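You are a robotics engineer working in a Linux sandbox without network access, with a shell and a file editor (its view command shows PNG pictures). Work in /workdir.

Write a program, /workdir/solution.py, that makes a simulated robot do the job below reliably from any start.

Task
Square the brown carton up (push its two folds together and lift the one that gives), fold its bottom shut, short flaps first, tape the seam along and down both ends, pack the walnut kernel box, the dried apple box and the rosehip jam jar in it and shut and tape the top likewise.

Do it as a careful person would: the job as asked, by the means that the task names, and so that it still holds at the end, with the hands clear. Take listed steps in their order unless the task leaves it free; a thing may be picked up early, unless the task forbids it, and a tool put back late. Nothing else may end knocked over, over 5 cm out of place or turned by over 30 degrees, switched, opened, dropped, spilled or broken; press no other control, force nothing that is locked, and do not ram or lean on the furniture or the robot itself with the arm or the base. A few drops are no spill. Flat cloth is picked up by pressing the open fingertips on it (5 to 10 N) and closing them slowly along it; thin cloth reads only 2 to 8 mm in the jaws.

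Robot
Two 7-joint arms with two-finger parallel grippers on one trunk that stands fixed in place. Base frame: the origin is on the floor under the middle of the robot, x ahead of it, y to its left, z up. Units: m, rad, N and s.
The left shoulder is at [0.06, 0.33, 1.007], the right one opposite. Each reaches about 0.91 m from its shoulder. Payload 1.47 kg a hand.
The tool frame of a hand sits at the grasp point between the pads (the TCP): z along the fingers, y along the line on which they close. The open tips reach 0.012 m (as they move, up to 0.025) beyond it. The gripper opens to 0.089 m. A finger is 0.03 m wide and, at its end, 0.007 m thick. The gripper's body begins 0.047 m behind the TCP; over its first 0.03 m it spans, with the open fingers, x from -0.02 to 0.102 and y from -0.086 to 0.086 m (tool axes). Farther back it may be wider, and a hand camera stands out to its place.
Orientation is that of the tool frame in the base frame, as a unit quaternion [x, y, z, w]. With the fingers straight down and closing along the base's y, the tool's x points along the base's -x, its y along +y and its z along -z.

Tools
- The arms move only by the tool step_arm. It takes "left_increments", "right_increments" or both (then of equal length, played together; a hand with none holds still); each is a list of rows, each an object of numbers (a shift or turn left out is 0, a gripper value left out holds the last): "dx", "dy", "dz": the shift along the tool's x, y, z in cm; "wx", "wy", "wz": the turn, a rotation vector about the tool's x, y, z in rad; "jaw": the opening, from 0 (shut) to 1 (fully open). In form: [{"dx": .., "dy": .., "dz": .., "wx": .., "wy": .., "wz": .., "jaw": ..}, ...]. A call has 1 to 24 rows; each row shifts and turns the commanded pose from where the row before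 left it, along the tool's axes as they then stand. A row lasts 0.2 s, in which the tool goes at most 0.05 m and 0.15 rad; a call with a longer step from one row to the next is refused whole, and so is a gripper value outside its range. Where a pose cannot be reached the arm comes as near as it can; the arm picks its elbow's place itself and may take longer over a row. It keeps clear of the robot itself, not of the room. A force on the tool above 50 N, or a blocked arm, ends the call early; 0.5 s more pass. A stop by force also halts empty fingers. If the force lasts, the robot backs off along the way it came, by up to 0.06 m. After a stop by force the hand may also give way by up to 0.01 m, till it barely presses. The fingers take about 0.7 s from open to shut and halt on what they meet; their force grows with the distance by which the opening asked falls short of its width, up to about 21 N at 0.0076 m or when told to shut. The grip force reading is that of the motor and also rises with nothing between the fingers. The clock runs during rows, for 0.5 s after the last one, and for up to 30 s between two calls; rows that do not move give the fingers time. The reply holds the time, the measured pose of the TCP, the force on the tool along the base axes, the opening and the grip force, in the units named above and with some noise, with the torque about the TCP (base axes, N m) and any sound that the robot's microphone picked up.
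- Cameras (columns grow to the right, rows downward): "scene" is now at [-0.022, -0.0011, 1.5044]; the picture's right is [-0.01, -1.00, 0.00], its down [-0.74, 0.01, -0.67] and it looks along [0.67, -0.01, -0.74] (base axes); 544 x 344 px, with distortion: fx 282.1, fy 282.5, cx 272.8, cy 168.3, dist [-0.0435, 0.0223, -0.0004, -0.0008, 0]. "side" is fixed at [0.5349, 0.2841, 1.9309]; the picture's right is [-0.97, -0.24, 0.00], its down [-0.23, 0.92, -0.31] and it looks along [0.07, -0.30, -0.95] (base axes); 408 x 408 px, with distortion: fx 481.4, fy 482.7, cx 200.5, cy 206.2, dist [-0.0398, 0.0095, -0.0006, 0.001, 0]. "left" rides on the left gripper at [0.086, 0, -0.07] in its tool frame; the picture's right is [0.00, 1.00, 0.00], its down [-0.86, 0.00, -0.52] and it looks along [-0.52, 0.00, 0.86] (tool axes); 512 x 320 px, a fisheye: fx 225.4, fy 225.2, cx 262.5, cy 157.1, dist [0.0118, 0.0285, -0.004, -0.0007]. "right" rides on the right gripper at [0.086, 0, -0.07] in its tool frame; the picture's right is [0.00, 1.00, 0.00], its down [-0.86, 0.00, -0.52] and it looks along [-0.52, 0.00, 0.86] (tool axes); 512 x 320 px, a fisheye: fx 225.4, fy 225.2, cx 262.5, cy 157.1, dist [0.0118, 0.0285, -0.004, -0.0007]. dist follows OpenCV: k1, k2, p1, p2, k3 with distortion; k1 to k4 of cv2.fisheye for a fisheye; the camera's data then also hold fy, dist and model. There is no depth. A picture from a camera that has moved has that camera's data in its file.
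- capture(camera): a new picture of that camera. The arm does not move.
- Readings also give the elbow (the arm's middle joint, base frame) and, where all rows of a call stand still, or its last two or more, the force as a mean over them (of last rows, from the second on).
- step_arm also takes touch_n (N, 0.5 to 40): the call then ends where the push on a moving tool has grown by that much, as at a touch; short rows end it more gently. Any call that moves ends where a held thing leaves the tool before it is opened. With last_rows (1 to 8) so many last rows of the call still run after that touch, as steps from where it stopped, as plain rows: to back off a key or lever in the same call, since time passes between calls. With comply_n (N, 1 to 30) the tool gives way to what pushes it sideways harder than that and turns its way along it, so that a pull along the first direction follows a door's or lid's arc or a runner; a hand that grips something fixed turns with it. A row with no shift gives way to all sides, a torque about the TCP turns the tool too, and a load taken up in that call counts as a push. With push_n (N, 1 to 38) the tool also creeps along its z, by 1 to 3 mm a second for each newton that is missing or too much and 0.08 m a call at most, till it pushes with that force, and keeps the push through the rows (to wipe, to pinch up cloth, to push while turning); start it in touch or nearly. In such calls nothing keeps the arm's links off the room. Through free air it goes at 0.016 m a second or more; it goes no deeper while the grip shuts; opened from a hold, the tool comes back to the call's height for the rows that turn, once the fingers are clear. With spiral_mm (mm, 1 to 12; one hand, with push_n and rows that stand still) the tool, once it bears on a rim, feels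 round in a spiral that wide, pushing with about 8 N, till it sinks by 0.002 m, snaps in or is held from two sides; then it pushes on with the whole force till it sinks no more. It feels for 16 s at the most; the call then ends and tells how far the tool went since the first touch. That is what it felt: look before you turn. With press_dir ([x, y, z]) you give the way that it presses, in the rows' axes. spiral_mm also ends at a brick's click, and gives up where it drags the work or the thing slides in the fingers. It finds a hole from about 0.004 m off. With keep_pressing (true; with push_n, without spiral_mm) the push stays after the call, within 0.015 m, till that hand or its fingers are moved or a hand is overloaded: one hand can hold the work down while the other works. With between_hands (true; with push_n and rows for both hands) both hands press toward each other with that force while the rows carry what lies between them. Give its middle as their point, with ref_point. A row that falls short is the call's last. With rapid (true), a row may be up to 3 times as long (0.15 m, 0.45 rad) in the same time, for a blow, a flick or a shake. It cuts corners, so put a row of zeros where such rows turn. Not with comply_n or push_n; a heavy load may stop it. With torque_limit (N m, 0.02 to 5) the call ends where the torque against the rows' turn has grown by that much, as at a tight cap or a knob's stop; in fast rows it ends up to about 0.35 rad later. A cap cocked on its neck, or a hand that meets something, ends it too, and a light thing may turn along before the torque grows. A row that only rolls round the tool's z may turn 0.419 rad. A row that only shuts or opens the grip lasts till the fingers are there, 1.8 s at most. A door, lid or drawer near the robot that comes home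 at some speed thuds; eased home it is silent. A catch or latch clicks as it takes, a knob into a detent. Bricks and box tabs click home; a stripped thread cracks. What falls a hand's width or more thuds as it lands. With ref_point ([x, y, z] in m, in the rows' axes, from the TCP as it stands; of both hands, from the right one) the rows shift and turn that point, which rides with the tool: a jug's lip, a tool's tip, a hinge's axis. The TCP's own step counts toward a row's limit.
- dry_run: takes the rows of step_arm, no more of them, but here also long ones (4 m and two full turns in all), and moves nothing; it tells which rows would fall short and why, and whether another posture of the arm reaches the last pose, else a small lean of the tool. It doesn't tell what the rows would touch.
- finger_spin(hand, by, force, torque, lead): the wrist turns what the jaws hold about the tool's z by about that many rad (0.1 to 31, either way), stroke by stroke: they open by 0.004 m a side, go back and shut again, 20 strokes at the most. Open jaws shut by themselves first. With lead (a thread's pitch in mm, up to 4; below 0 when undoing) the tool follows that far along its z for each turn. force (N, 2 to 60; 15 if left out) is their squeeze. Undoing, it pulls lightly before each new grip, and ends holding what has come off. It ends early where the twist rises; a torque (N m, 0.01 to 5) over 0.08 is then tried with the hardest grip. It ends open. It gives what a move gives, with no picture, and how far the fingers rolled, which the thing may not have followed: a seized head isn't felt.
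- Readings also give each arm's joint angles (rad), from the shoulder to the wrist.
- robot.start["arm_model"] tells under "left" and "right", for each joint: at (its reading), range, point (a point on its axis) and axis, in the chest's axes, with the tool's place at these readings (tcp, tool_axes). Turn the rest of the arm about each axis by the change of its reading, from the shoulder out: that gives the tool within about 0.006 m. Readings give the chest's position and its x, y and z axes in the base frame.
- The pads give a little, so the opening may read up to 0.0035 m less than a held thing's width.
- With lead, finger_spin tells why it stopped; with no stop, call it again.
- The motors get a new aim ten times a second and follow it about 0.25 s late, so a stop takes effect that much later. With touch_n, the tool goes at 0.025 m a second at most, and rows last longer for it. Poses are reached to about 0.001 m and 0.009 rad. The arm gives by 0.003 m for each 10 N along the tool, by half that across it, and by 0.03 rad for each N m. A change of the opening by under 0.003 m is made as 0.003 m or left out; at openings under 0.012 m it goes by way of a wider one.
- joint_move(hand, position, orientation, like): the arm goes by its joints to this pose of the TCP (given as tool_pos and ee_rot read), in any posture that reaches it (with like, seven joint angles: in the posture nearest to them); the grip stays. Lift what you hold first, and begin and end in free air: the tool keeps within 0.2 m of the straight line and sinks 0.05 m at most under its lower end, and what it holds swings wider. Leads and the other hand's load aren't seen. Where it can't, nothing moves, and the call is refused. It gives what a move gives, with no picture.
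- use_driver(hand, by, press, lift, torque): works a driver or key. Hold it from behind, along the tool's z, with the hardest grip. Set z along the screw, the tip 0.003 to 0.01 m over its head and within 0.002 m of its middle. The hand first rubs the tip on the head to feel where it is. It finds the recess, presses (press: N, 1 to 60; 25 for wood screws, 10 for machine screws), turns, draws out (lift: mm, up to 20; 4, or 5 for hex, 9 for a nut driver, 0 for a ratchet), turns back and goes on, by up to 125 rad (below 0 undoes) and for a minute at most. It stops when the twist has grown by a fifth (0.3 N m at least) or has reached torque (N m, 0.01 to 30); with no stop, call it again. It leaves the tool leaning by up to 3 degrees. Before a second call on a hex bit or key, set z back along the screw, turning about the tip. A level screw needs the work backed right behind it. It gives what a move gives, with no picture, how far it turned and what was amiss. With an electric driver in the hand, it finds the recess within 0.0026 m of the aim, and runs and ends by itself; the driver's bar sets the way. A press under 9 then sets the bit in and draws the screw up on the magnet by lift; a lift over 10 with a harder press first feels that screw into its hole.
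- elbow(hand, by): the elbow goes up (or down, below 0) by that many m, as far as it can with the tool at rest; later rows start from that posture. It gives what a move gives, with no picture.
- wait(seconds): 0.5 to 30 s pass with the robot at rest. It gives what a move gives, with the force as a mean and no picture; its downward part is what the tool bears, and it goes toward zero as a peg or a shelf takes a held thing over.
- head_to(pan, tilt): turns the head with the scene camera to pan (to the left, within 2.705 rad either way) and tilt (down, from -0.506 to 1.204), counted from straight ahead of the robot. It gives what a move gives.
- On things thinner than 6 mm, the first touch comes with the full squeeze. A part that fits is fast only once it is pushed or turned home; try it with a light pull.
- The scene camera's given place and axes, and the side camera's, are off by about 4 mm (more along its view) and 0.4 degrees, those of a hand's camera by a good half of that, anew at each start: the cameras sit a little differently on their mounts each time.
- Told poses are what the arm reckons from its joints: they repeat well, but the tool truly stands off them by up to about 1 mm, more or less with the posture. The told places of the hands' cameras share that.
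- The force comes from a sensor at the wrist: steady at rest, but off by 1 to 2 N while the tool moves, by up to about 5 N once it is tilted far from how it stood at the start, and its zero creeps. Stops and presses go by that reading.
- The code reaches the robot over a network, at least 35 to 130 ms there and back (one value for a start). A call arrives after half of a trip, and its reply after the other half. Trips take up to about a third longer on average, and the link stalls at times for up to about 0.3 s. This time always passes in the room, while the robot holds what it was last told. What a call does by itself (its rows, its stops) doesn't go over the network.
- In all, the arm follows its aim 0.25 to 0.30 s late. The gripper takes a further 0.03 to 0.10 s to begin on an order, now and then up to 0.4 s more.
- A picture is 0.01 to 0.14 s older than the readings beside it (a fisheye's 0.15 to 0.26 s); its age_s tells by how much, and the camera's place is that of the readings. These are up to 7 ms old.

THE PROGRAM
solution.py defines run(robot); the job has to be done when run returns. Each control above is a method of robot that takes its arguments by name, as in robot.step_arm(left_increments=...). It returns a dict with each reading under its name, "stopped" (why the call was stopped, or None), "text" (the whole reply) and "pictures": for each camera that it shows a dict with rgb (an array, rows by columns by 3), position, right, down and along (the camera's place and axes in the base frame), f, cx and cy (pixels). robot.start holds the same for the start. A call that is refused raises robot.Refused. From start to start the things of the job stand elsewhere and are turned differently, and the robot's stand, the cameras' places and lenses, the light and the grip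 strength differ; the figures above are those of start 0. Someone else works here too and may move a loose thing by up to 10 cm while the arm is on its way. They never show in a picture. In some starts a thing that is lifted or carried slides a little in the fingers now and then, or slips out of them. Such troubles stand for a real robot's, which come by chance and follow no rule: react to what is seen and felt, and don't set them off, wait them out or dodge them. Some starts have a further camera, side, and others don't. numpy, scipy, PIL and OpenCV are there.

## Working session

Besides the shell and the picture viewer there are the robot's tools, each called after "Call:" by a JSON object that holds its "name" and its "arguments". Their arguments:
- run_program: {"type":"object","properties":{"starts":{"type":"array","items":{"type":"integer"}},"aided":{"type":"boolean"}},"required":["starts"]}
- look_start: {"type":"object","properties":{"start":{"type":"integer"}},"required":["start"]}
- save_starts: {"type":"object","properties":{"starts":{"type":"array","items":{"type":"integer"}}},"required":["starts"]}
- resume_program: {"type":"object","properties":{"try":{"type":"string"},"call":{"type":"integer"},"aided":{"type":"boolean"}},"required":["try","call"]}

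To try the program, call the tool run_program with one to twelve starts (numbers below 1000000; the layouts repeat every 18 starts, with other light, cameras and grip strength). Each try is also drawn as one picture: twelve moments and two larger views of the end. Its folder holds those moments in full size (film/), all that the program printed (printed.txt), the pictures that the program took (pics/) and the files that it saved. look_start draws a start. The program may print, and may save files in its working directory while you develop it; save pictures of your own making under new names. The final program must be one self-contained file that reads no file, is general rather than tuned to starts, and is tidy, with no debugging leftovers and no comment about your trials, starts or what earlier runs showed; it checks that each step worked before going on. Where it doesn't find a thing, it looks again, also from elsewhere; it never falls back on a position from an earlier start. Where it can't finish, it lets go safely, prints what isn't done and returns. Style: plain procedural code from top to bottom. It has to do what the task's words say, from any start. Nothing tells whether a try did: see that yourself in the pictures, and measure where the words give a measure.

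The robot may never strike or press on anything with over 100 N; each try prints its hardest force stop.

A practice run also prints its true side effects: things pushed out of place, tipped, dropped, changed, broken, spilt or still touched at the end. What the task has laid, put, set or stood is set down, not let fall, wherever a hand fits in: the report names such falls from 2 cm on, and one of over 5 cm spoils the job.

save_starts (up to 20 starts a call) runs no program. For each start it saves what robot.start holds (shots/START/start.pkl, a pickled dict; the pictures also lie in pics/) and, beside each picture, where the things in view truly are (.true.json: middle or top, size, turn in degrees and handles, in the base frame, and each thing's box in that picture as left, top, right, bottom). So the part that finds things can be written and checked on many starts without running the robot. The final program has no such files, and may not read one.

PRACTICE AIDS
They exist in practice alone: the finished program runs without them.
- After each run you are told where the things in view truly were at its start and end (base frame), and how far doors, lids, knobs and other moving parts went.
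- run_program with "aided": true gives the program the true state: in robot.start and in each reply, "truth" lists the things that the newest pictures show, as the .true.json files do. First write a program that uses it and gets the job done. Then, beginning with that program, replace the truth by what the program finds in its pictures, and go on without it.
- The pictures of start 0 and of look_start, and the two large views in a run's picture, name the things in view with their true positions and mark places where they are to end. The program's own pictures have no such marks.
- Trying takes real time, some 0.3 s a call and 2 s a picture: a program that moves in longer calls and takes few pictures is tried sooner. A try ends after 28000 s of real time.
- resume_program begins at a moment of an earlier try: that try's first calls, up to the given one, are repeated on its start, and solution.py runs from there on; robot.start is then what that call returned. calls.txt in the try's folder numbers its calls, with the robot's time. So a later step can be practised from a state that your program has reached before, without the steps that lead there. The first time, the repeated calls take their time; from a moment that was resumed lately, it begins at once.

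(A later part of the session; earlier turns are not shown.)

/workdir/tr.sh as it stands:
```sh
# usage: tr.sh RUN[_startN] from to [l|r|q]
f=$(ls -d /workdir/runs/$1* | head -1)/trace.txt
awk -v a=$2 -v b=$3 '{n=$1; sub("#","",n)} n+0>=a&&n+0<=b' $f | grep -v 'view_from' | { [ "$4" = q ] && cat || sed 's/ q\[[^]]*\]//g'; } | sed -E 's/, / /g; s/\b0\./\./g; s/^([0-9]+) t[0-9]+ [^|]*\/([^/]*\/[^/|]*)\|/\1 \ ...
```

Call:
{"name": "run_program", "arguments": {"starts": [67,68,69,70,71,72,73,74], "aided": true}}

```text
start 67: the program ran to its end; ended at 889 s after 475 calls; force stops 0; side effects: none; picture: runs/093_start67/film.png
truly, at the start (base frame, m): brown carton middle [0.652, -0.193, 0.742], turned -72.0 degrees; walnut kernel box middle [0.712, 0.088, 0.769], turned -12.0 degrees; brown carton inside top [0.612, -0.206, 0.813], turned -72.0 degrees; dried apple box middle [0.693, -0.005, 0.767], turned -6.0 degrees; rosehip jam jar middle [0.731, 0.178, 0.781], turned -2.0 degrees; brown carton left bottom flap middle [0.567, -0.189, 0.748], turned to 0.0 degrees (shut 90.0, open 0.0); brown carton front bottom flap middle [0.572, -0.219, 0.742], turned to 0.0 degrees (shut 90.0, open 0.0); brown carton back bottom flap middle [0.617, -0.352, 0.751], turned to 0.0 degrees (shut 90.0, open 0.0); brown carton left wall middle [0.643, -0.164, 0.748], turned to 2.0 degrees (shut 90.0, open 0.0)
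truly, at the end (base frame, m): brown carton middle [0.647, -0.14, 0.79], turned -38.0 degrees; walnut kernel box middle [0.663, -0.245, 0.767], turned -126.0 degrees; brown carton inside top [0.603, -0.197, 0.748], turned -38.0 degrees; dried apple box middle [0.549, -0.16, 0.765], turned -129.0 degrees; rosehip jam jar middle [0.612, -0.206, 0.777], turned -160.0 degrees; brown carton right top flap middle [0.657, -0.24, 0.834], turned to 90.0 degrees (shut 90.0, open 0.0); brown carton back top flap middle [0.585, -0.229, 0.838], turned to 90.1 degrees (shut 90.0, open 0.0); brown carton front top flap middle [0.625, -0.168, 0.838], turned to 90.3 degrees (shut 90.0, open 0.0); brown carton right wall middle [0.686, -0.261, 0.79], turned to 87.7 degrees (shut 90.0, open 0.0); brown carton left top flap middle [0.554, -0.157, 0.834], turned to 90.0 degrees (shut 90.0, open 0.0); brown carton back wall middle [0.563, -0.257, 0.79], turned to 92.3 degrees (shut 90.0, open 0.0); brown carton left wall middle [0.525, -0.136, 0.79], turned to 87.7 degrees (shut 90.0, open 0.0); brown carton back bottom flap middle [0.585, -0.229, 0.742], turned to 90.0 degrees (shut 90.0, open 0.0); brown carton front bottom flap middle [0.625, -0.168, 0.742], turned to 90.0 degrees (shut 90.0, open 0.0); brown carton left bottom flap middle [0.554, -0.157, 0.745], turned to 89.7 degrees (shut 90.0, open 0.0); blue tape gun middle [0.73, -0.55, 0.769], turned -17.0 degrees
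truly, parts that move: brown carton left bottom flap turns from 90 (shut) to 0 (open) degrees: 0 at the start, 0 to 119.3 on the way, 89.7 at the end; brown carton front bottom flap turns from 90 (shut) to 0 (open) degrees: 0 at the start, -1.3 to 90.3 on the way, 90 at the end; brown carton back bottom flap turns from 90 (shut) to 0 (open) degrees: 0 at the start, -1.7 to 90.3 on the way, 90 at the end; brown carton left wall turns from 90 (shut) to 0 (open) degrees: 2 at the start, 2 to 135 on the way, 87.7 at the end; brown carton back wall turns from 90 (shut) to 0 (open) degrees: 178 at the start, 45 to 178 on the way, 92.3 at the end; brown carton back top flap turns from 90 (shut) to 0 (open) degrees: 0 at the start, -108.1 to 90.3 on the way, 90.1 at the end; brown carton front top flap turns from 90 (shut) to 0 (open) degrees: 0 at the start, -0.5 to 90.3 on the way, 90.3 at the end; brown carton left top flap turns from 90 (shut) to 0 (open) degrees: 0 at the start, -1.5 to 117.5 on the way, 90 at the end
#131 see tape/run_tape carton (0.616 -0.208 53) q0.28 moved 8 err -3 -10 0.1 bb=90 bt=3 fb=90 lb=90 lw=87 rb=90
#242 see pack_goods/hold_open/confirm carton (0.572 -0.168 51) q0.42 moved 12 err -2 -12 -0.7 bb=90 bt=-82 fb=90 lb=90 lw=87 rb=90
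The carton is packed and taped.
#475 DONE

start 68: the program ran to its end; ended at 127 s after 83 calls; force stops 0; side effects: none; picture: runs/093_start68/film.png
truly, at the start (base frame, m): brown carton middle [0.646, -0.122, 0.742], turned -89.0 degrees; walnut kernel box middle [0.65, 0.152, 0.769], turned -28.0 degrees; brown carton inside top [0.604, -0.123, 0.813], turned -89.0 degrees; dried apple box middle [0.606, 0.067, 0.767], turned -22.0 degrees; rosehip jam jar middle [0.693, 0.233, 0.781], turned -18.0 degrees; brown carton front bottom flap middle [0.562, -0.124, 0.742], turned to 0.0 degrees (shut 90.0, open 0.0); brown carton left bottom flap middle [0.565, -0.094, 0.748], turned to 0.0 degrees (shut 90.0, open 0.0); brown carton back bottom flap middle [0.565, -0.264, 0.751], turned to 0.0 degrees (shut 90.0, open 0.0); brown carton left wall middle [0.645, -0.092, 0.748], turned to 2.0 degrees (shut 90.0, open 0.0); brown carton back wall middle [0.649, -0.262, 0.751], turned to 178.0 degrees (shut 90.0, open 0.0); produce board middle [0.649, 0.149, 0.744], turned -28.0 degrees; brown carton left top flap middle [0.725, -0.09, 0.748], turned to 0.0 degrees (shut 90.0, open 0.0); brown carton front top flap middle [0.73, -0.12, 0.742], turned to 0.0 degrees (shut 90.0, open 0.0); brown carton back top flap middle [0.733, -0.26, 0.751], turned to 0.0 degrees (shut 90.0, open 0.0)
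truly, at the end (base frame, m): brown carton middle [0.646, -0.122, 0.742], turned -89.0 degrees; walnut kernel box middle [0.65, 0.152, 0.769], turned -28.0 degrees; brown carton inside top [0.604, -0.123, 0.813], turned -89.0 degrees; dried apple box middle [0.606, 0.067, 0.767], turned -22.0 degrees; rosehip jam jar middle [0.693, 0.233, 0.781], turned -18.0 degrees; brown carton left wall middle [0.645, -0.092, 0.748], turned to 2.0 degrees (shut 90.0, open 0.0); brown carton back wall middle [0.649, -0.262, 0.751], turned to 178.0 degrees (shut 90.0, open 0.0); brown carton left bottom flap middle [0.565, -0.094, 0.748], turned to 0.0 degrees (shut 90.0, open 0.0); brown carton back bottom flap middle [0.565, -0.264, 0.751], turned to 0.0 degrees (shut 90.0, open 0.0); blue tape gun middle [0.719, -0.51, 0.769], turned 0.0 degrees; brown carton left top flap middle [0.725, -0.09, 0.748], turned to 0.0 degrees (shut 90.0, open 0.0); brown carton back top flap middle [0.733, -0.26, 0.751], turned to 0.0 degrees (shut 90.0, open 0.0); brown carton front bottom flap middle [0.562, -0.124, 0.742], turned to 0.0 degrees (shut 90.0, open 0.0); produce board middle [0.649, 0.149, 0.744], turned -28.0 degrees; brown carton front top flap middle [0.73, -0.12, 0.742], turned to 0.0 degrees (shut 90.0, open 0.0)
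truly, parts that move: brown carton front bottom flap turns from 90 (shut) to 0 (open) degrees: 0 at the start, 0 to 0 on the way, 0 at the end; brown carton left bottom flap turns from 90 (shut) to 0 (open) degrees: 0 at the start, 0 to 0 on the way, 0 at the end; brown carton back bottom flap turns from 90 (shut) to 0 (open) degrees: 0 at the start, 0 to 0 on the way, 0 at the end; brown carton left wall turns from 90 (shut) to 0 (open) degrees: 2 at the start, 2 to 2 on the way, 2 at the end; brown carton back wall turns from 90 (shut) to 0 (open) degrees: 178 at the start, 178 to 178 on the way, 178 at the end; brown carton left top flap turns from 90 (shut) to 0 (open) degrees: 0 at the start, 0 to 0 on the way, 0 at the end; brown carton front top flap turns from 90 (shut) to 0 (open) degrees: 0 at the start, 0 to 0 on the way, 0 at the end; brown carton back top flap turns from 90 (shut) to 0 (open) degrees: 0 at the start, 0 to 0 on the way, 0 at the end
Trying again, because the left fingertips did not get down beside the fold.
Trying again, because the left fingertips did not get down beside the fold.
Trying again, because the left fingertips did not get down beside the fold.
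Stopping, because the left fingertips did not get down beside the fold. Not done: squaring the carton, standing it bottom up, shutting the bottom, taping the bottom, turning the carton over, packing the goods, shutting the top, taping the top.
#83 DONE

start 69: the program ran to its end; ended at 863 s after 468 calls; force stops 0; side effects: none; picture: runs/093_start69/film.png
truly, at the start (base frame, m): brown carton middle [0.625, -0.196, 0.742], turned -79.0 degrees; walnut kernel box middle [0.769, 0.103, 0.769], turned -26.0 degrees; brown carton inside top [0.584, -0.204, 0.813], turned -79.0 degrees; dried apple box middle [0.728, 0.017, 0.767], turned -20.0 degrees; rosehip jam jar middle [0.808, 0.186, 0.781], turned -15.0 degrees; brown carton back bottom flap middle [0.57, -0.35, 0.751], turned to 0.0 degrees (shut 90.0, open 0.0); brown carton front bottom flap middle [0.543, -0.212, 0.742], turned to 0.0 degrees (shut 90.0, open 0.0); brown carton left bottom flap middle [0.541, -0.182, 0.748], turned to 0.0 degrees (shut 90.0, open 0.0); brown carton back wall middle [0.652, -0.334, 0.751], turned to 178.0 degrees (shut 90.0, open 0.0); brown carton left wall middle [0.619, -0.167, 0.748], turned to 2.0 degrees (shut 90.0, open 0.0); brown carton back top flap middle [0.734, -0.317, 0.751], turned to 0.0 degrees (shut 90.0, open 0.0); brown carton left top flap middle [0.698, -0.151, 0.748], turned to 0.0 degrees (shut 90.0, open 0.0); brown carton front top flap middle [0.707, -0.18, 0.742], turned to 0.0 degrees (shut 90.0, open 0.0); blue tape gun middle [0.696, -0.521, 0.769], turned 20.0 degrees
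truly, at the end (base frame, m): brown carton middle [0.65, -0.145, 0.79], turned -38.0 degrees; walnut kernel box middle [0.663, -0.253, 0.767], turned -126.0 degrees; brown carton inside top [0.606, -0.202, 0.748], turned -38.0 degrees; dried apple box middle [0.551, -0.165, 0.765], turned -129.0 degrees; rosehip jam jar middle [0.62, -0.201, 0.777], turned -132.0 degrees; brown carton right top flap middle [0.66, -0.245, 0.834], turned to 90.0 degrees (shut 90.0, open 0.0); brown carton back top flap middle [0.588, -0.234, 0.838], turned to 90.2 degrees (shut 90.0, open 0.0); brown carton front top flap middle [0.628, -0.173, 0.838], turned to 90.3 degrees (shut 90.0, open 0.0); brown carton right wall middle [0.688, -0.266, 0.79], turned to 87.7 degrees (shut 90.0, open 0.0); brown carton left top flap middle [0.557, -0.162, 0.834], turned to 90.0 degrees (shut 90.0, open 0.0); brown carton back wall middle [0.566, -0.262, 0.79], turned to 92.3 degrees (shut 90.0, open 0.0); brown carton left wall middle [0.528, -0.141, 0.79], turned to 87.7 degrees (shut 90.0, open 0.0); brown carton back bottom flap middle [0.588, -0.234, 0.742], turned to 90.0 degrees (shut 90.0, open 0.0); brown carton front bottom flap middle [0.628, -0.173, 0.742], turned to 90.0 degrees (shut 90.0, open 0.0); brown carton left bottom flap middle [0.557, -0.162, 0.745], turned to 89.7 degrees (shut 90.0, open 0.0); blue tape gun middle [0.698, -0.525, 0.769], turned 18.0 degrees
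truly, parts that move: brown carton back bottom flap turns from 90 (shut) to 0 (open) degrees: 0 at the start, -1.6 to 90.3 on the way, 90 at the end; brown carton front bottom flap turns from 90 (shut) to 0 (open) degrees: 0 at the start, -1.4 to 90.3 on the way, 90 at the end; brown carton left bottom flap turns from 90 (shut) to 0 (open) degrees: 0 at the start, 0 to 119.7 on the way, 89.7 at the end; brown carton back wall turns from 90 (shut) to 0 (open) degrees: 178 at the start, 45 to 178 on the way, 92.3 at the end; brown carton left wall turns from 90 (shut) to 0 (open) degrees: 2 at the start, 2 to 135 on the way, 87.7 at the end; brown carton back top flap turns from 90 (shut) to 0 (open) degrees: 0 at the start, -107.9 to 90.4 on the way, 90.2 at the end; brown carton left top flap turns from 90 (shut) to 0 (open) degrees: 0 at the start, -0.4 to 117.4 on the way, 90 at the end; brown carton front top flap turns from 90 (shut) to 0 (open) degrees: 0 at the start, -0.6 to 90.3 on the way, 90.3 at the end
The carton is packed and taped.
#468 DONE

start 70: the program ran to its end; ended at 897 s after 492 calls; force stops 0; side effects: none; picture: runs/093_start70/film.png
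truly, at the start (base frame, m): brown carton middle [0.628, -0.192, 0.742], turned -84.0 degrees; walnut kernel box middle [0.773, 0.086, 0.769], turned 13.0 degrees; brown carton inside top [0.586, -0.197, 0.813], turned -84.0 degrees; dried apple box middle [0.796, -0.006, 0.767], turned 19.0 degrees; rosehip jam jar middle [0.752, 0.176, 0.781], turned 23.0 degrees; brown carton left bottom flap middle [0.545, -0.171, 0.748], turned to 0.0 degrees (shut 90.0, open 0.0); brown carton front bottom flap middle [0.544, -0.202, 0.742], turned to 0.0 degrees (shut 90.0, open 0.0); brown carton back bottom flap middle [0.56, -0.341, 0.751], turned to 0.0 degrees (shut 90.0, open 0.0); brown carton left wall middle [0.624, -0.162, 0.748], turned to 2.0 degrees (shut 90.0, open 0.0); brown carton back wall middle [0.643, -0.331, 0.751], turned to 178.0 degrees (shut 90.0, open 0.0)
truly, at the end (base frame, m): brown carton middle [0.649, -0.149, 0.79], turned -38.0 degrees; walnut kernel box middle [0.667, -0.25, 0.767], turned -126.0 degrees; brown carton inside top [0.605, -0.206, 0.748], turned -38.0 degrees; dried apple box middle [0.55, -0.162, 0.765], turned -126.0 degrees; rosehip jam jar middle [0.614, -0.212, 0.777], turned -137.0 degrees; brown carton right top flap middle [0.658, -0.249, 0.834], turned to 90.0 degrees (shut 90.0, open 0.0); brown carton back top flap middle [0.587, -0.237, 0.838], turned to 90.1 degrees (shut 90.0, open 0.0); brown carton front top flap middle [0.627, -0.177, 0.838], turned to 90.3 degrees (shut 90.0, open 0.0); brown carton right wall middle [0.687, -0.27, 0.79], turned to 87.8 degrees (shut 90.0, open 0.0); brown carton left top flap middle [0.556, -0.166, 0.834], turned to 90.0 degrees (shut 90.0, open 0.0); brown carton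 back wall middle [0.565, -0.265, 0.79], turned to 92.2 degrees (shut 90.0, open 0.0); brown carton left wall middle [0.527, -0.145, 0.79], turned to 87.8 degrees (shut 90.0, open 0.0); brown carton back bottom flap middle [0.587, -0.237, 0.742], turned to 89.9 degrees (shut 90.0, open 0.0); brown carton front bottom flap middle [0.627, -0.177, 0.742], turned to 89.9 degrees (shut 90.0, open 0.0); brown carton left bottom flap middle [0.556, -0.166, 0.745], turned to 89.7 degrees (shut 90.0, open 0.0)
truly, parts that move: brown carton left bottom flap turns from 90 (shut) to 0 (open) degrees: 0 at the start, 0 to 118.9 on the way, 89.7 at the end; brown carton front bottom flap turns from 90 (shut) to 0 (open) degrees: 0 at the start, -1.4 to 90.3 on the way, 89.9 at the end; brown carton back bottom flap turns from 90 (shut) to 0 (open) degrees: 0 at the start, -1.6 to 90.3 on the way, 89.9 at the end; brown carton left wall turns from 90 (shut) to 0 (open) degrees: 2 at the start, 2 to 135 on the way, 87.8 at the end; brown carton back wall turns from 90 (shut) to 0 (open) degrees: 178 at the start, 45 to 178 on the way, 92.2 at the end; brown carton back top flap turns from 90 (shut) to 0 (open) degrees: 0 at the start, -108 to 90.3 on the way, 90.1 at the end; brown carton front top flap turns from 90 (shut) to 0 (open) degrees: 0 at the start, -0.7 to 90.3 on the way, 90.3 at the end; brown carton left top flap turns from 90 (shut) to 0 (open) degrees: 0 at the start, -2.9 to 115.8 on the way, 90 at the end
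#291 dragged dried apple box [-0.0255 0.0785 0.0000] [1.100 -1.000 3.5]
The carton is packed and taped.
#492 DONE

start 71: the program ran to its end; ended at 924 s after 481 calls; force stops 0; side effects: none; picture: runs/093_start71/film.png
truly, at the start (base frame, m): brown carton middle [0.663, -0.15, 0.742], turned -84.0 degrees; walnut kernel box middle [0.704, 0.094, 0.769], turned 114.0 degrees; brown carton inside top [0.621, -0.154, 0.813], turned -84.0 degrees; dried apple box middle [0.791, 0.132, 0.767], turned 119.0 degrees; rosehip jam jar middle [0.62, 0.057, 0.781], turned 124.0 degrees; brown carton back bottom flap middle [0.593, -0.297, 0.751], turned to 0.0 degrees (shut 90.0, open 0.0); brown carton back wall middle [0.677, -0.289, 0.751], turned to 178.0 degrees (shut 90.0, open 0.0); brown carton front bottom flap middle [0.58, -0.158, 0.742], turned to 0.0 degrees (shut 90.0, open 0.0); brown carton left bottom flap middle [0.581, -0.127, 0.748], turned to 0.0 degrees (shut 90.0, open 0.0); produce board middle [0.707, 0.095, 0.744], turned 114.0 degrees; brown carton back top flap middle [0.76, -0.281, 0.751], turned to 0.0 degrees (shut 90.0, open 0.0); brown carton left wall middle [0.66, -0.12, 0.748], turned to 2.0 degrees (shut 90.0, open 0.0); blue tape gun middle [0.701, -0.543, 0.769], turned 18.0 degrees; brown carton front top flap middle [0.747, -0.142, 0.742], turned to 0.0 degrees (shut 90.0, open 0.0); brown carton left top flap middle [0.74, -0.112, 0.748], turned to 0.0 degrees (shut 90.0, open 0.0)
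truly, at the end (base frame, m): brown carton middle [0.653, -0.146, 0.79], turned -37.0 degrees; walnut kernel box middle [0.671, -0.249, 0.767], turned -125.0 degrees; brown carton inside top [0.61, -0.203, 0.748], turned -37.0 degrees; dried apple box middle [0.554, -0.162, 0.765], turned 54.0 degrees; rosehip jam jar middle [0.614, -0.206, 0.777], turned 155.0 degrees; brown carton right top flap middle [0.663, -0.246, 0.834], turned to 90.0 degrees (shut 90.0, open 0.0); brown carton back top flap middle [0.592, -0.235, 0.838], turned to 90.1 degrees (shut 90.0, open 0.0); brown carton front top flap middle [0.631, -0.175, 0.838], turned to 90.3 degrees (shut 90.0, open 0.0); brown carton right wall middle [0.693, -0.267, 0.79], turned to 87.9 degrees (shut 90.0, open 0.0); brown carton left top flap middle [0.559, -0.164, 0.834], turned to 90.0 degrees (shut 90.0, open 0.0); brown carton back wall middle [0.57, -0.264, 0.79], turned to 92.1 degrees (shut 90.0, open 0.0); brown carton left wall middle [0.53, -0.143, 0.79], turned to 87.9 degrees (shut 90.0, open 0.0); brown carton back bottom flap middle [0.592, -0.235, 0.742], turned to 90.0 degrees (shut 90.0, open 0.0); brown carton front bottom flap middle [0.631, -0.175, 0.742], turned to 90.0 degrees (shut 90.0, open 0.0); brown carton left bottom flap middle [0.559, -0.164, 0.745], turned to 89.7 degrees (shut 90.0, open 0.0); blue tape gun middle [0.696, -0.541, 0.769], turned 16.0 degrees
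truly, parts that move: brown carton back bottom flap turns from 90 (shut) to 0 (open) degrees: 0 at the start, -1.6 to 90.3 on the way, 90 at the end; brown carton back wall turns from 90 (shut) to 0 (open) degrees: 178 at the start, 45 to 178 on the way, 92.1 at the end; brown carton front bottom flap turns from 90 (shut) to 0 (open) degrees: 0 at the start, -1.5 to 90.3 on the way, 90 at the end; brown carton left bottom flap turns from 90 (shut) to 0 (open) degrees: 0 at the start, 0 to 116.7 on the way, 89.7 at the end; brown carton back top flap turns from 90 (shut) to 0 (open) degrees: 0 at the start, -107.5 to 90.3 on the way, 90.1 at the end; brown carton left wall turns from 90 (shut) to 0 (open) degrees: 2 at the start, 2 to 135 on the way, 87.9 at the end; brown carton front top flap turns from 90 (shut) to 0 (open) degrees: 0 at the start, -0.9 to 90.3 on the way, 90.3 at the end; brown carton left top flap turns from 90 (shut) to 0 (open) degrees: 0 at the start, -2.8 to 113.5 on the way, 90 at the end
#288 UNSEEN pack_goods/pack/pick_up/room_wanted rosehip jam jar (0.638 0.062 0) q0.30 moved 15 err 18 5 -0.0 
#334 see pack_goods/pack/pick_up/pinch/confirm rosehip jam jar (0.611 0.051 0) q1.05 moved 3 err -10 -4 -0.0 
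#408 see tape/run_tape carton (0.619 -0.209 53) q0.36 moved 10 err 1 -11 -0.2 bb=90 bt=90 fb=90 ft=90 lb=90 lt=90 lw=88 rt=90
The carton is packed and taped.
#481 DONE

start 72: the program ran to its end; ended at 913 s after 482 calls; force stops 0; side effects: none; picture: runs/093_start72/film.png
truly, at the start (base frame, m): walnut kernel box middle [0.626, 0.177, 0.769], turned -15.0 degrees; brown carton inside top [0.632, -0.18, 0.813], turned -90.0 degrees; dried apple box middle [0.601, 0.085, 0.767], turned -10.0 degrees; rosehip jam jar middle [0.65, 0.266, 0.781], turned -5.0 degrees; brown carton left bottom flap middle [0.595, -0.15, 0.748], turned to 0.0 degrees (shut 90.0, open 0.0); brown carton front bottom flap middle [0.591, -0.18, 0.742], turned to 0.0 degrees (shut 90.0, open 0.0); brown carton back bottom flap middle [0.591, -0.32, 0.751], turned to 0.0 degrees (shut 90.0, open 0.0); brown carton left wall middle [0.674, -0.15, 0.748], turned to 2.0 degrees (shut 90.0, open 0.0); brown carton back wall middle [0.674, -0.32, 0.751], turned to 178.0 degrees (shut 90.0, open 0.0); produce board middle [0.625, 0.174, 0.744], turned -15.0 degrees; brown carton left top flap middle [0.754, -0.15, 0.748], turned to 0.0 degrees (shut 90.0, open 0.0); brown carton front top flap middle [0.758, -0.18, 0.742], turned to 0.0 degrees (shut 90.0, open 0.0); brown carton back top flap middle [0.758, -0.32, 0.751], turned to 0.0 degrees (shut 90.0, open 0.0)
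truly, at the end (base frame, m): brown carton middle [0.649, -0.142, 0.79], turned -38.0 degrees; walnut kernel box middle [0.664, -0.248, 0.767], turned -125.0 degrees; brown carton inside top [0.605, -0.199, 0.748], turned -38.0 degrees; dried apple box middle [0.548, -0.16, 0.765], turned -125.0 degrees; rosehip jam jar middle [0.608, -0.201, 0.775], turned -169.0 degrees; brown carton right top flap middle [0.659, -0.242, 0.834], turned to 90.0 degrees (shut 90.0, open 0.0); brown carton back top flap middle [0.588, -0.231, 0.838], turned to 90.0 degrees (shut 90.0, open 0.0); brown carton front top flap middle [0.627, -0.17, 0.838], turned to 90.3 degrees (shut 90.0, open 0.0); brown carton right wall middle [0.688, -0.262, 0.79], turned to 87.7 degrees (shut 90.0, open 0.0); brown carton left top flap middle [0.556, -0.159, 0.834], turned to 90.0 degrees (shut 90.0, open 0.0); brown carton back wall middle [0.566, -0.259, 0.79], turned to 92.3 degrees (shut 90.0, open 0.0); brown carton left wall middle [0.527, -0.138, 0.79], turned to 87.7 degrees (shut 90.0, open 0.0); brown carton back bottom flap middle [0.588, -0.231, 0.742], turned to 90.0 degrees (shut 90.0, open 0.0); brown carton front bottom flap middle [0.627, -0.17, 0.742], turned to 90.0 degrees (shut 90.0, open 0.0); brown carton left bottom flap middle [0.556, -0.159, 0.745], turned to 89.7 degrees (shut 90.0, open 0.0); blue tape gun middle [0.714, -0.506, 0.769], turned -2.0 degrees
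truly, parts that move: brown carton left bottom flap turns from 90 (shut) to 0 (open) degrees: 0 at the start, 0 to 119 on the way, 89.7 at the end; brown carton front bottom flap turns from 90 (shut) to 0 (open) degrees: 0 at the start, -1.5 to 90.3 on the way, 90 at the end; brown carton back bottom flap turns from 90 (shut) to 0 (open) degrees: 0 at the start, -1.6 to 90.4 on the way, 90 at the end; brown carton left wall turns from 90 (shut) to 0 (open) degrees: 2 at the start, 2 to 135 on the way, 87.7 at the end; brown carton back wall turns from 90 (shut) to 0 (open) degrees: 178 at the start, 45 to 178 on the way, 92.3 at the end; brown carton left top flap turns from 90 (shut) to 0 (open) degrees: 0 at the start, -4.4 to 118.8 on the way, 90 at the end; brown carton front top flap turns from 90 (shut) to 0 (open) degrees: 0 at the start, -0.8 to 90.4 on the way, 90.3 at the end; brown carton back top flap turns from 90 (shut) to 0 (open) degrees: 0 at the start, -107.7 to 90.4 on the way, 90 at the end
#217 see turn_over carton (0.606 -0.192 55) q0.24 moved 10 err 5 9 1.1 bb=90 lb=90 lw=88 rb=90
#282 see pack_goods/pack/pick_up/room_wanted rosehip jam jar (0.650 0.257 0) q0.74 moved 4 err 0 -9 -0.0 
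#407 see tape/run_tape carton (0.613 -0.205 53) q0.38 moved 9 err -1 -9 0.8 bb=90 bt=90 fb=90 ft=90 lb=90 lt=90 lw=88 rt=90
The carton is packed and taped.
#482 DONE

start 73: the program ran to its end; ended at 865 s after 471 calls; force stops 0; side effects: none; picture: runs/093_start73/film.png
truly, at the start (base frame, m): brown carton middle [0.655, -0.252, 0.742], turned -67.0 degrees; walnut kernel box middle [0.689, 0.058, 0.769], turned 137.0 degrees; brown carton inside top [0.616, -0.268, 0.813], turned -67.0 degrees; dried apple box middle [0.754, 0.128, 0.767], turned 142.0 degrees; rosehip jam jar middle [0.626, -0.009, 0.781], turned 147.0 degrees; brown carton left bottom flap middle [0.569, -0.255, 0.748], turned to 0.0 degrees (shut 90.0, open 0.0); brown carton front bottom flap middle [0.577, -0.284, 0.742], turned to 0.0 degrees (shut 90.0, open 0.0); produce board middle [0.691, 0.06, 0.744], turned 137.0 degrees; brown carton back bottom flap middle [0.632, -0.413, 0.751], turned to 0.0 degrees (shut 90.0, open 0.0); brown carton left wall middle [0.643, -0.224, 0.748], turned to 2.0 degrees (shut 90.0, open 0.0); brown carton back wall middle [0.709, -0.381, 0.751], turned to 178.0 degrees (shut 90.0, open 0.0); brown carton left top flap middle [0.717, -0.193, 0.748], turned to 0.0 degrees (shut 90.0, open 0.0)
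truly, at the end (base frame, m): brown carton middle [0.65, -0.141, 0.79], turned -37.0 degrees; walnut kernel box middle [0.664, -0.248, 0.767], turned 55.0 degrees; brown carton inside top [0.606, -0.198, 0.748], turned -37.0 degrees; dried apple box middle [0.55, -0.158, 0.765], turned 54.0 degrees; rosehip jam jar middle [0.612, -0.204, 0.777], turned 7.0 degrees; brown carton right top flap middle [0.66, -0.241, 0.834], turned to 90.0 degrees (shut 90.0, open 0.0); brown carton back top flap middle [0.588, -0.23, 0.838], turned to 90.2 degrees (shut 90.0, open 0.0); brown carton front top flap middle [0.628, -0.17, 0.838], turned to 90.3 degrees (shut 90.0, open 0.0); brown carton right wall middle [0.689, -0.262, 0.79], turned to 88.0 degrees (shut 90.0, open 0.0); brown carton left top flap middle [0.556, -0.159, 0.834], turned to 90.0 degrees (shut 90.0, open 0.0); brown carton back wall middle [0.567, -0.259, 0.79], turned to 92.0 degrees (shut 90.0, open 0.0); brown carton left wall middle [0.527, -0.138, 0.79], turned to 88.0 degrees (shut 90.0, open 0.0); brown carton back bottom flap middle [0.588, -0.23, 0.742], turned to 90.0 degrees (shut 90.0, open 0.0); brown carton front bottom flap middle [0.628, -0.17, 0.742], turned to 90.0 degrees (shut 90.0, open 0.0); brown carton left bottom flap middle [0.556, -0.159, 0.745], turned to 89.7 degrees (shut 90.0, open 0.0); carton leaflet middle [1.018, -0.232, 0.873], turned -84.0 degrees
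truly, parts that move: brown carton left bottom flap turns from 90 (shut) to 0 (open) degrees: 0 at the start, 0 to 119.4 on the way, 89.7 at the end; brown carton front bottom flap turns from 90 (shut) to 0 (open) degrees: 0 at the start, -1.5 to 90.3 on the way, 90 at the end; brown carton back bottom flap turns from 90 (shut) to 0 (open) degrees: 0 at the start, -1.7 to 90.4 on the way, 90 at the end; brown carton left wall turns from 90 (shut) to 0 (open) degrees: 2 at the start, 2 to 135 on the way, 88 at the end; brown carton back wall turns from 90 (shut) to 0 (open) degrees: 178 at the start, 45 to 178 on the way, 92 at the end; brown carton left top flap turns from 90 (shut) to 0 (open) degrees: 0 at the start, -3.9 to 118.9 on the way, 90 at the end; brown carton back top flap turns from 90 (shut) to 0 (open) degrees: 0 at the start, -107.7 to 90.3 on the way, 90.2 at the end; brown carton front top flap turns from 90 (shut) to 0 (open) degrees: 0 at the start, -0.5 to 90.3 on the way, 90.3 at the end
The carton is packed and taped.
#471 DONE

start 74: the program ran to its end; ended at 893 s after 484 calls; force stops 0; side effects: none; picture: runs/093_start74/film.png
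truly, at the start (base frame, m): walnut kernel box middle [0.598, 0.237, 0.769], turned 0.0 degrees; brown carton inside top [0.632, -0.13, 0.813], turned -90.0 degrees; dried apple box middle [0.598, 0.142, 0.767], turned 5.0 degrees; rosehip jam jar middle [0.598, 0.329, 0.781], turned 10.0 degrees; produce board middle [0.598, 0.234, 0.744], turned 0.0 degrees; brown carton front bottom flap middle [0.591, -0.13, 0.742], turned to 0.0 degrees (shut 90.0, open 0.0); brown carton left bottom flap middle [0.595, -0.1, 0.748], turned to 0.0 degrees (shut 90.0, open 0.0); brown carton back bottom flap middle [0.591, -0.27, 0.751], turned to 0.0 degrees (shut 90.0, open 0.0); brown carton left wall middle [0.674, -0.1, 0.748], turned to 2.0 degrees (shut 90.0, open 0.0); brown carton back wall middle [0.674, -0.27, 0.751], turned to 178.0 degrees (shut 90.0, open 0.0); brown carton left top flap middle [0.754, -0.1, 0.748], turned to 0.0 degrees (shut 90.0, open 0.0); brown carton front top flap middle [0.758, -0.13, 0.742], turned to 0.0 degrees (shut 90.0, open 0.0)
truly, at the end (base frame, m): brown carton middle [0.647, -0.143, 0.79], turned -38.0 degrees; walnut kernel box middle [0.66, -0.251, 0.767], turned -125.0 degrees; brown carton inside top [0.603, -0.199, 0.748], turned -38.0 degrees; dried apple box middle [0.546, -0.161, 0.765], turned -126.0 degrees; rosehip jam jar middle [0.607, -0.204, 0.777], turned -161.0 degrees; brown carton right top flap middle [0.657, -0.242, 0.834], turned to 90.0 degrees (shut 90.0, open 0.0); brown carton back top flap middle [0.585, -0.231, 0.838], turned to 90.2 degrees (shut 90.0, open 0.0); brown carton front top flap middle [0.625, -0.171, 0.838], turned to 90.3 degrees (shut 90.0, open 0.0); brown carton right wall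 middle [0.686, -0.263, 0.79], turned to 87.7 degrees (shut 90.0, open 0.0); brown carton left top flap middle [0.553, -0.16, 0.834], turned to 90.0 degrees (shut 90.0, open 0.0); brown carton back wall middle [0.563, -0.26, 0.79], turned to 92.3 degrees (shut 90.0, open 0.0); brown carton left wall middle [0.524, -0.139, 0.79], turned to 87.7 degrees (shut 90.0, open 0.0); brown carton back bottom flap middle [0.585, -0.231, 0.742], turned to 90.0 degrees (shut 90.0, open 0.0); brown carton front bottom flap middle [0.625, -0.171, 0.742], turned to 90.0 degrees (shut 90.0, open 0.0); blue tape gun middle [0.717, -0.461, 0.769], turned 0.0 degrees; brown carton left bottom flap middle [0.553, -0.16, 0.745], turned to 89.7 degrees (shut 90.0, open 0.0)
truly, parts that move: brown carton front bottom flap turns from 90 (shut) to 0 (open) degrees: 0 at the start, -1.4 to 90.3 on the way, 90 at the end; brown carton left bottom flap turns from 90 (shut) to 0 (open) degrees: 0 at the start, 0 to 119.6 on the way, 89.7 at the end; brown carton back bottom flap turns from 90 (shut) to 0 (open) degrees: 0 at the start, -1.5 to 90.4 on the way, 90 at the end; brown carton left wall turns from 90 (shut) to 0 (open) degrees: 2 at the start, 2 to 135 on the way, 87.7 at the end; brown carton back wall turns from 90 (shut) to 0 (open) degrees: 178 at the start, 45 to 178 on the way, 92.3 at the end; brown carton left top flap turns from 90 (shut) to 0 (open) degrees: 0 at the start, -1.5 to 116.9 on the way, 90 at the end; brown carton front top flap turns from 90 (shut) to 0 (open) degrees: 0 at the start, -0.6 to 90.3 on the way, 90.3 at the end; brown carton back top flap turns from 90 (shut) to 0 (open) degrees: 0 at the start, -107.8 to 90.4 on the way, 90.2 at the end
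#409 see tape/run_tape carton (0.612 -0.209 53) q0.32 moved 9 err -3 -13 1.4 bb=90 bt=90 fb=90 ft=90 lb=90 lt=90 lw=88 rt=90
The carton is packed and taped.
#484 DONE
```

```bash
cd /workdir; ls; wc -l src/*.py; sh tr.sh 093_start68 20 45 l | cut -c1-220
```

```text
__pycache__
b.sh
kin.py
lib0.py
lib1.py
lib2.py
pics
runs
shots
solution.py
src
src_ctx10a
src_ctx11a
src_ctx12a
src_ctx12b
src_ctx7a
src_ctx8a
src_ctx9a
start0
tmp
tr.sh
  488 src/a_core.py
  384 src/b_see.py
  845 src/c_job.py
   75 src/dbg.py
  124 src/fake.py
    3 src/t.py
    3 src/t_full.py
 1922 total
20 square_up:978/push_folds:911 | [.633 .241 .984] F[-.1 .1 .2] w0.0888 
21 square_up:978/push_folds:911 | [.591 -.007 .965] F[.1 .3 -.1] w0.0888 
22 square_up:978/push_folds:912 | [.591 -.007 .965] F[.1 .0 .0] w0.0888 
23 square_up:978/push_folds:913 | [.631 -.006 .785] F[.0 -.2 .1] w0.0000 
24 look:1755/look:555 | [.631 -.006 .785] F[.0 -.1 .1] w0.0000 
#26 see square_up/push_folds/confirm carton (.644 -.122 2) q0.29 moved 3 err -2 -0 .9 
27 square_up:978/push_folds:916 | [.629 -.008 .785] F[.2 .0 -.1] w0.0000 
28 push_folds:917/<genexpr>:917 | [.63 -.008 .771] F[-.4 -.3 .4] w0.0000 
29 push_folds:917/<genexpr>:917 | [.63 -.008 .771] F[-.2 -.5 .4] w0.0000 
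30 attempt:476/withdraw:461 | [.617 -.001 .819] F[-.2 -.2 .1] w0.0000 
31 attempt:476/withdraw:462 | [.617 -.001 1.04] F[.0 .5 .0] w0.0000 
32 attempt:476/withdraw:461 | [.617 -.001 1.04] F[.0 -.2 .2] w0.0000 
33 attempt:476/withdraw:462 | [.617 -.001 1.04] F[.2 -.3 .1] w0.0000 
35 look:1755/look:555 | [.617 -.001 1.04] F[.0 .0 .1] w0.0000 
#36 see square_up/find carton (.646 -.119 1) q0.34 moved 3 err 0 2 .1 
37 square_up:978/push_folds:911 | [.59 -.006 .964] F[.2 -.3 -.1] w0.0000 
38 square_up:978/push_folds:912 | [.59 -.006 .965] F[.0 -.2 -.1] w0.0000 
39 square_up:978/push_folds:913 | [.63 -.005 .785] F[-.2 .1 .1] w0.0000 
40 look:1755/look:555 | [.63 -.006 .785] F[.0 -.2 .2] w0.0000 
#42 see square_up/push_folds/confirm carton (.644 -.122 2) q0.29 moved 3 err -2 -0 .9 
43 square_up:978/push_folds:916 | [.629 -.008 .785] F[.3 .2 -.1] w0.0000 
44 push_folds:917/<genexpr>:917 | [.629 -.009 .77] F[.0 -.7 .5] w0.0000 
45 push_folds:917/<genexpr>:917 | [.628 -.009 .77] F[-.2 -.7 .3] w0.0000 
```

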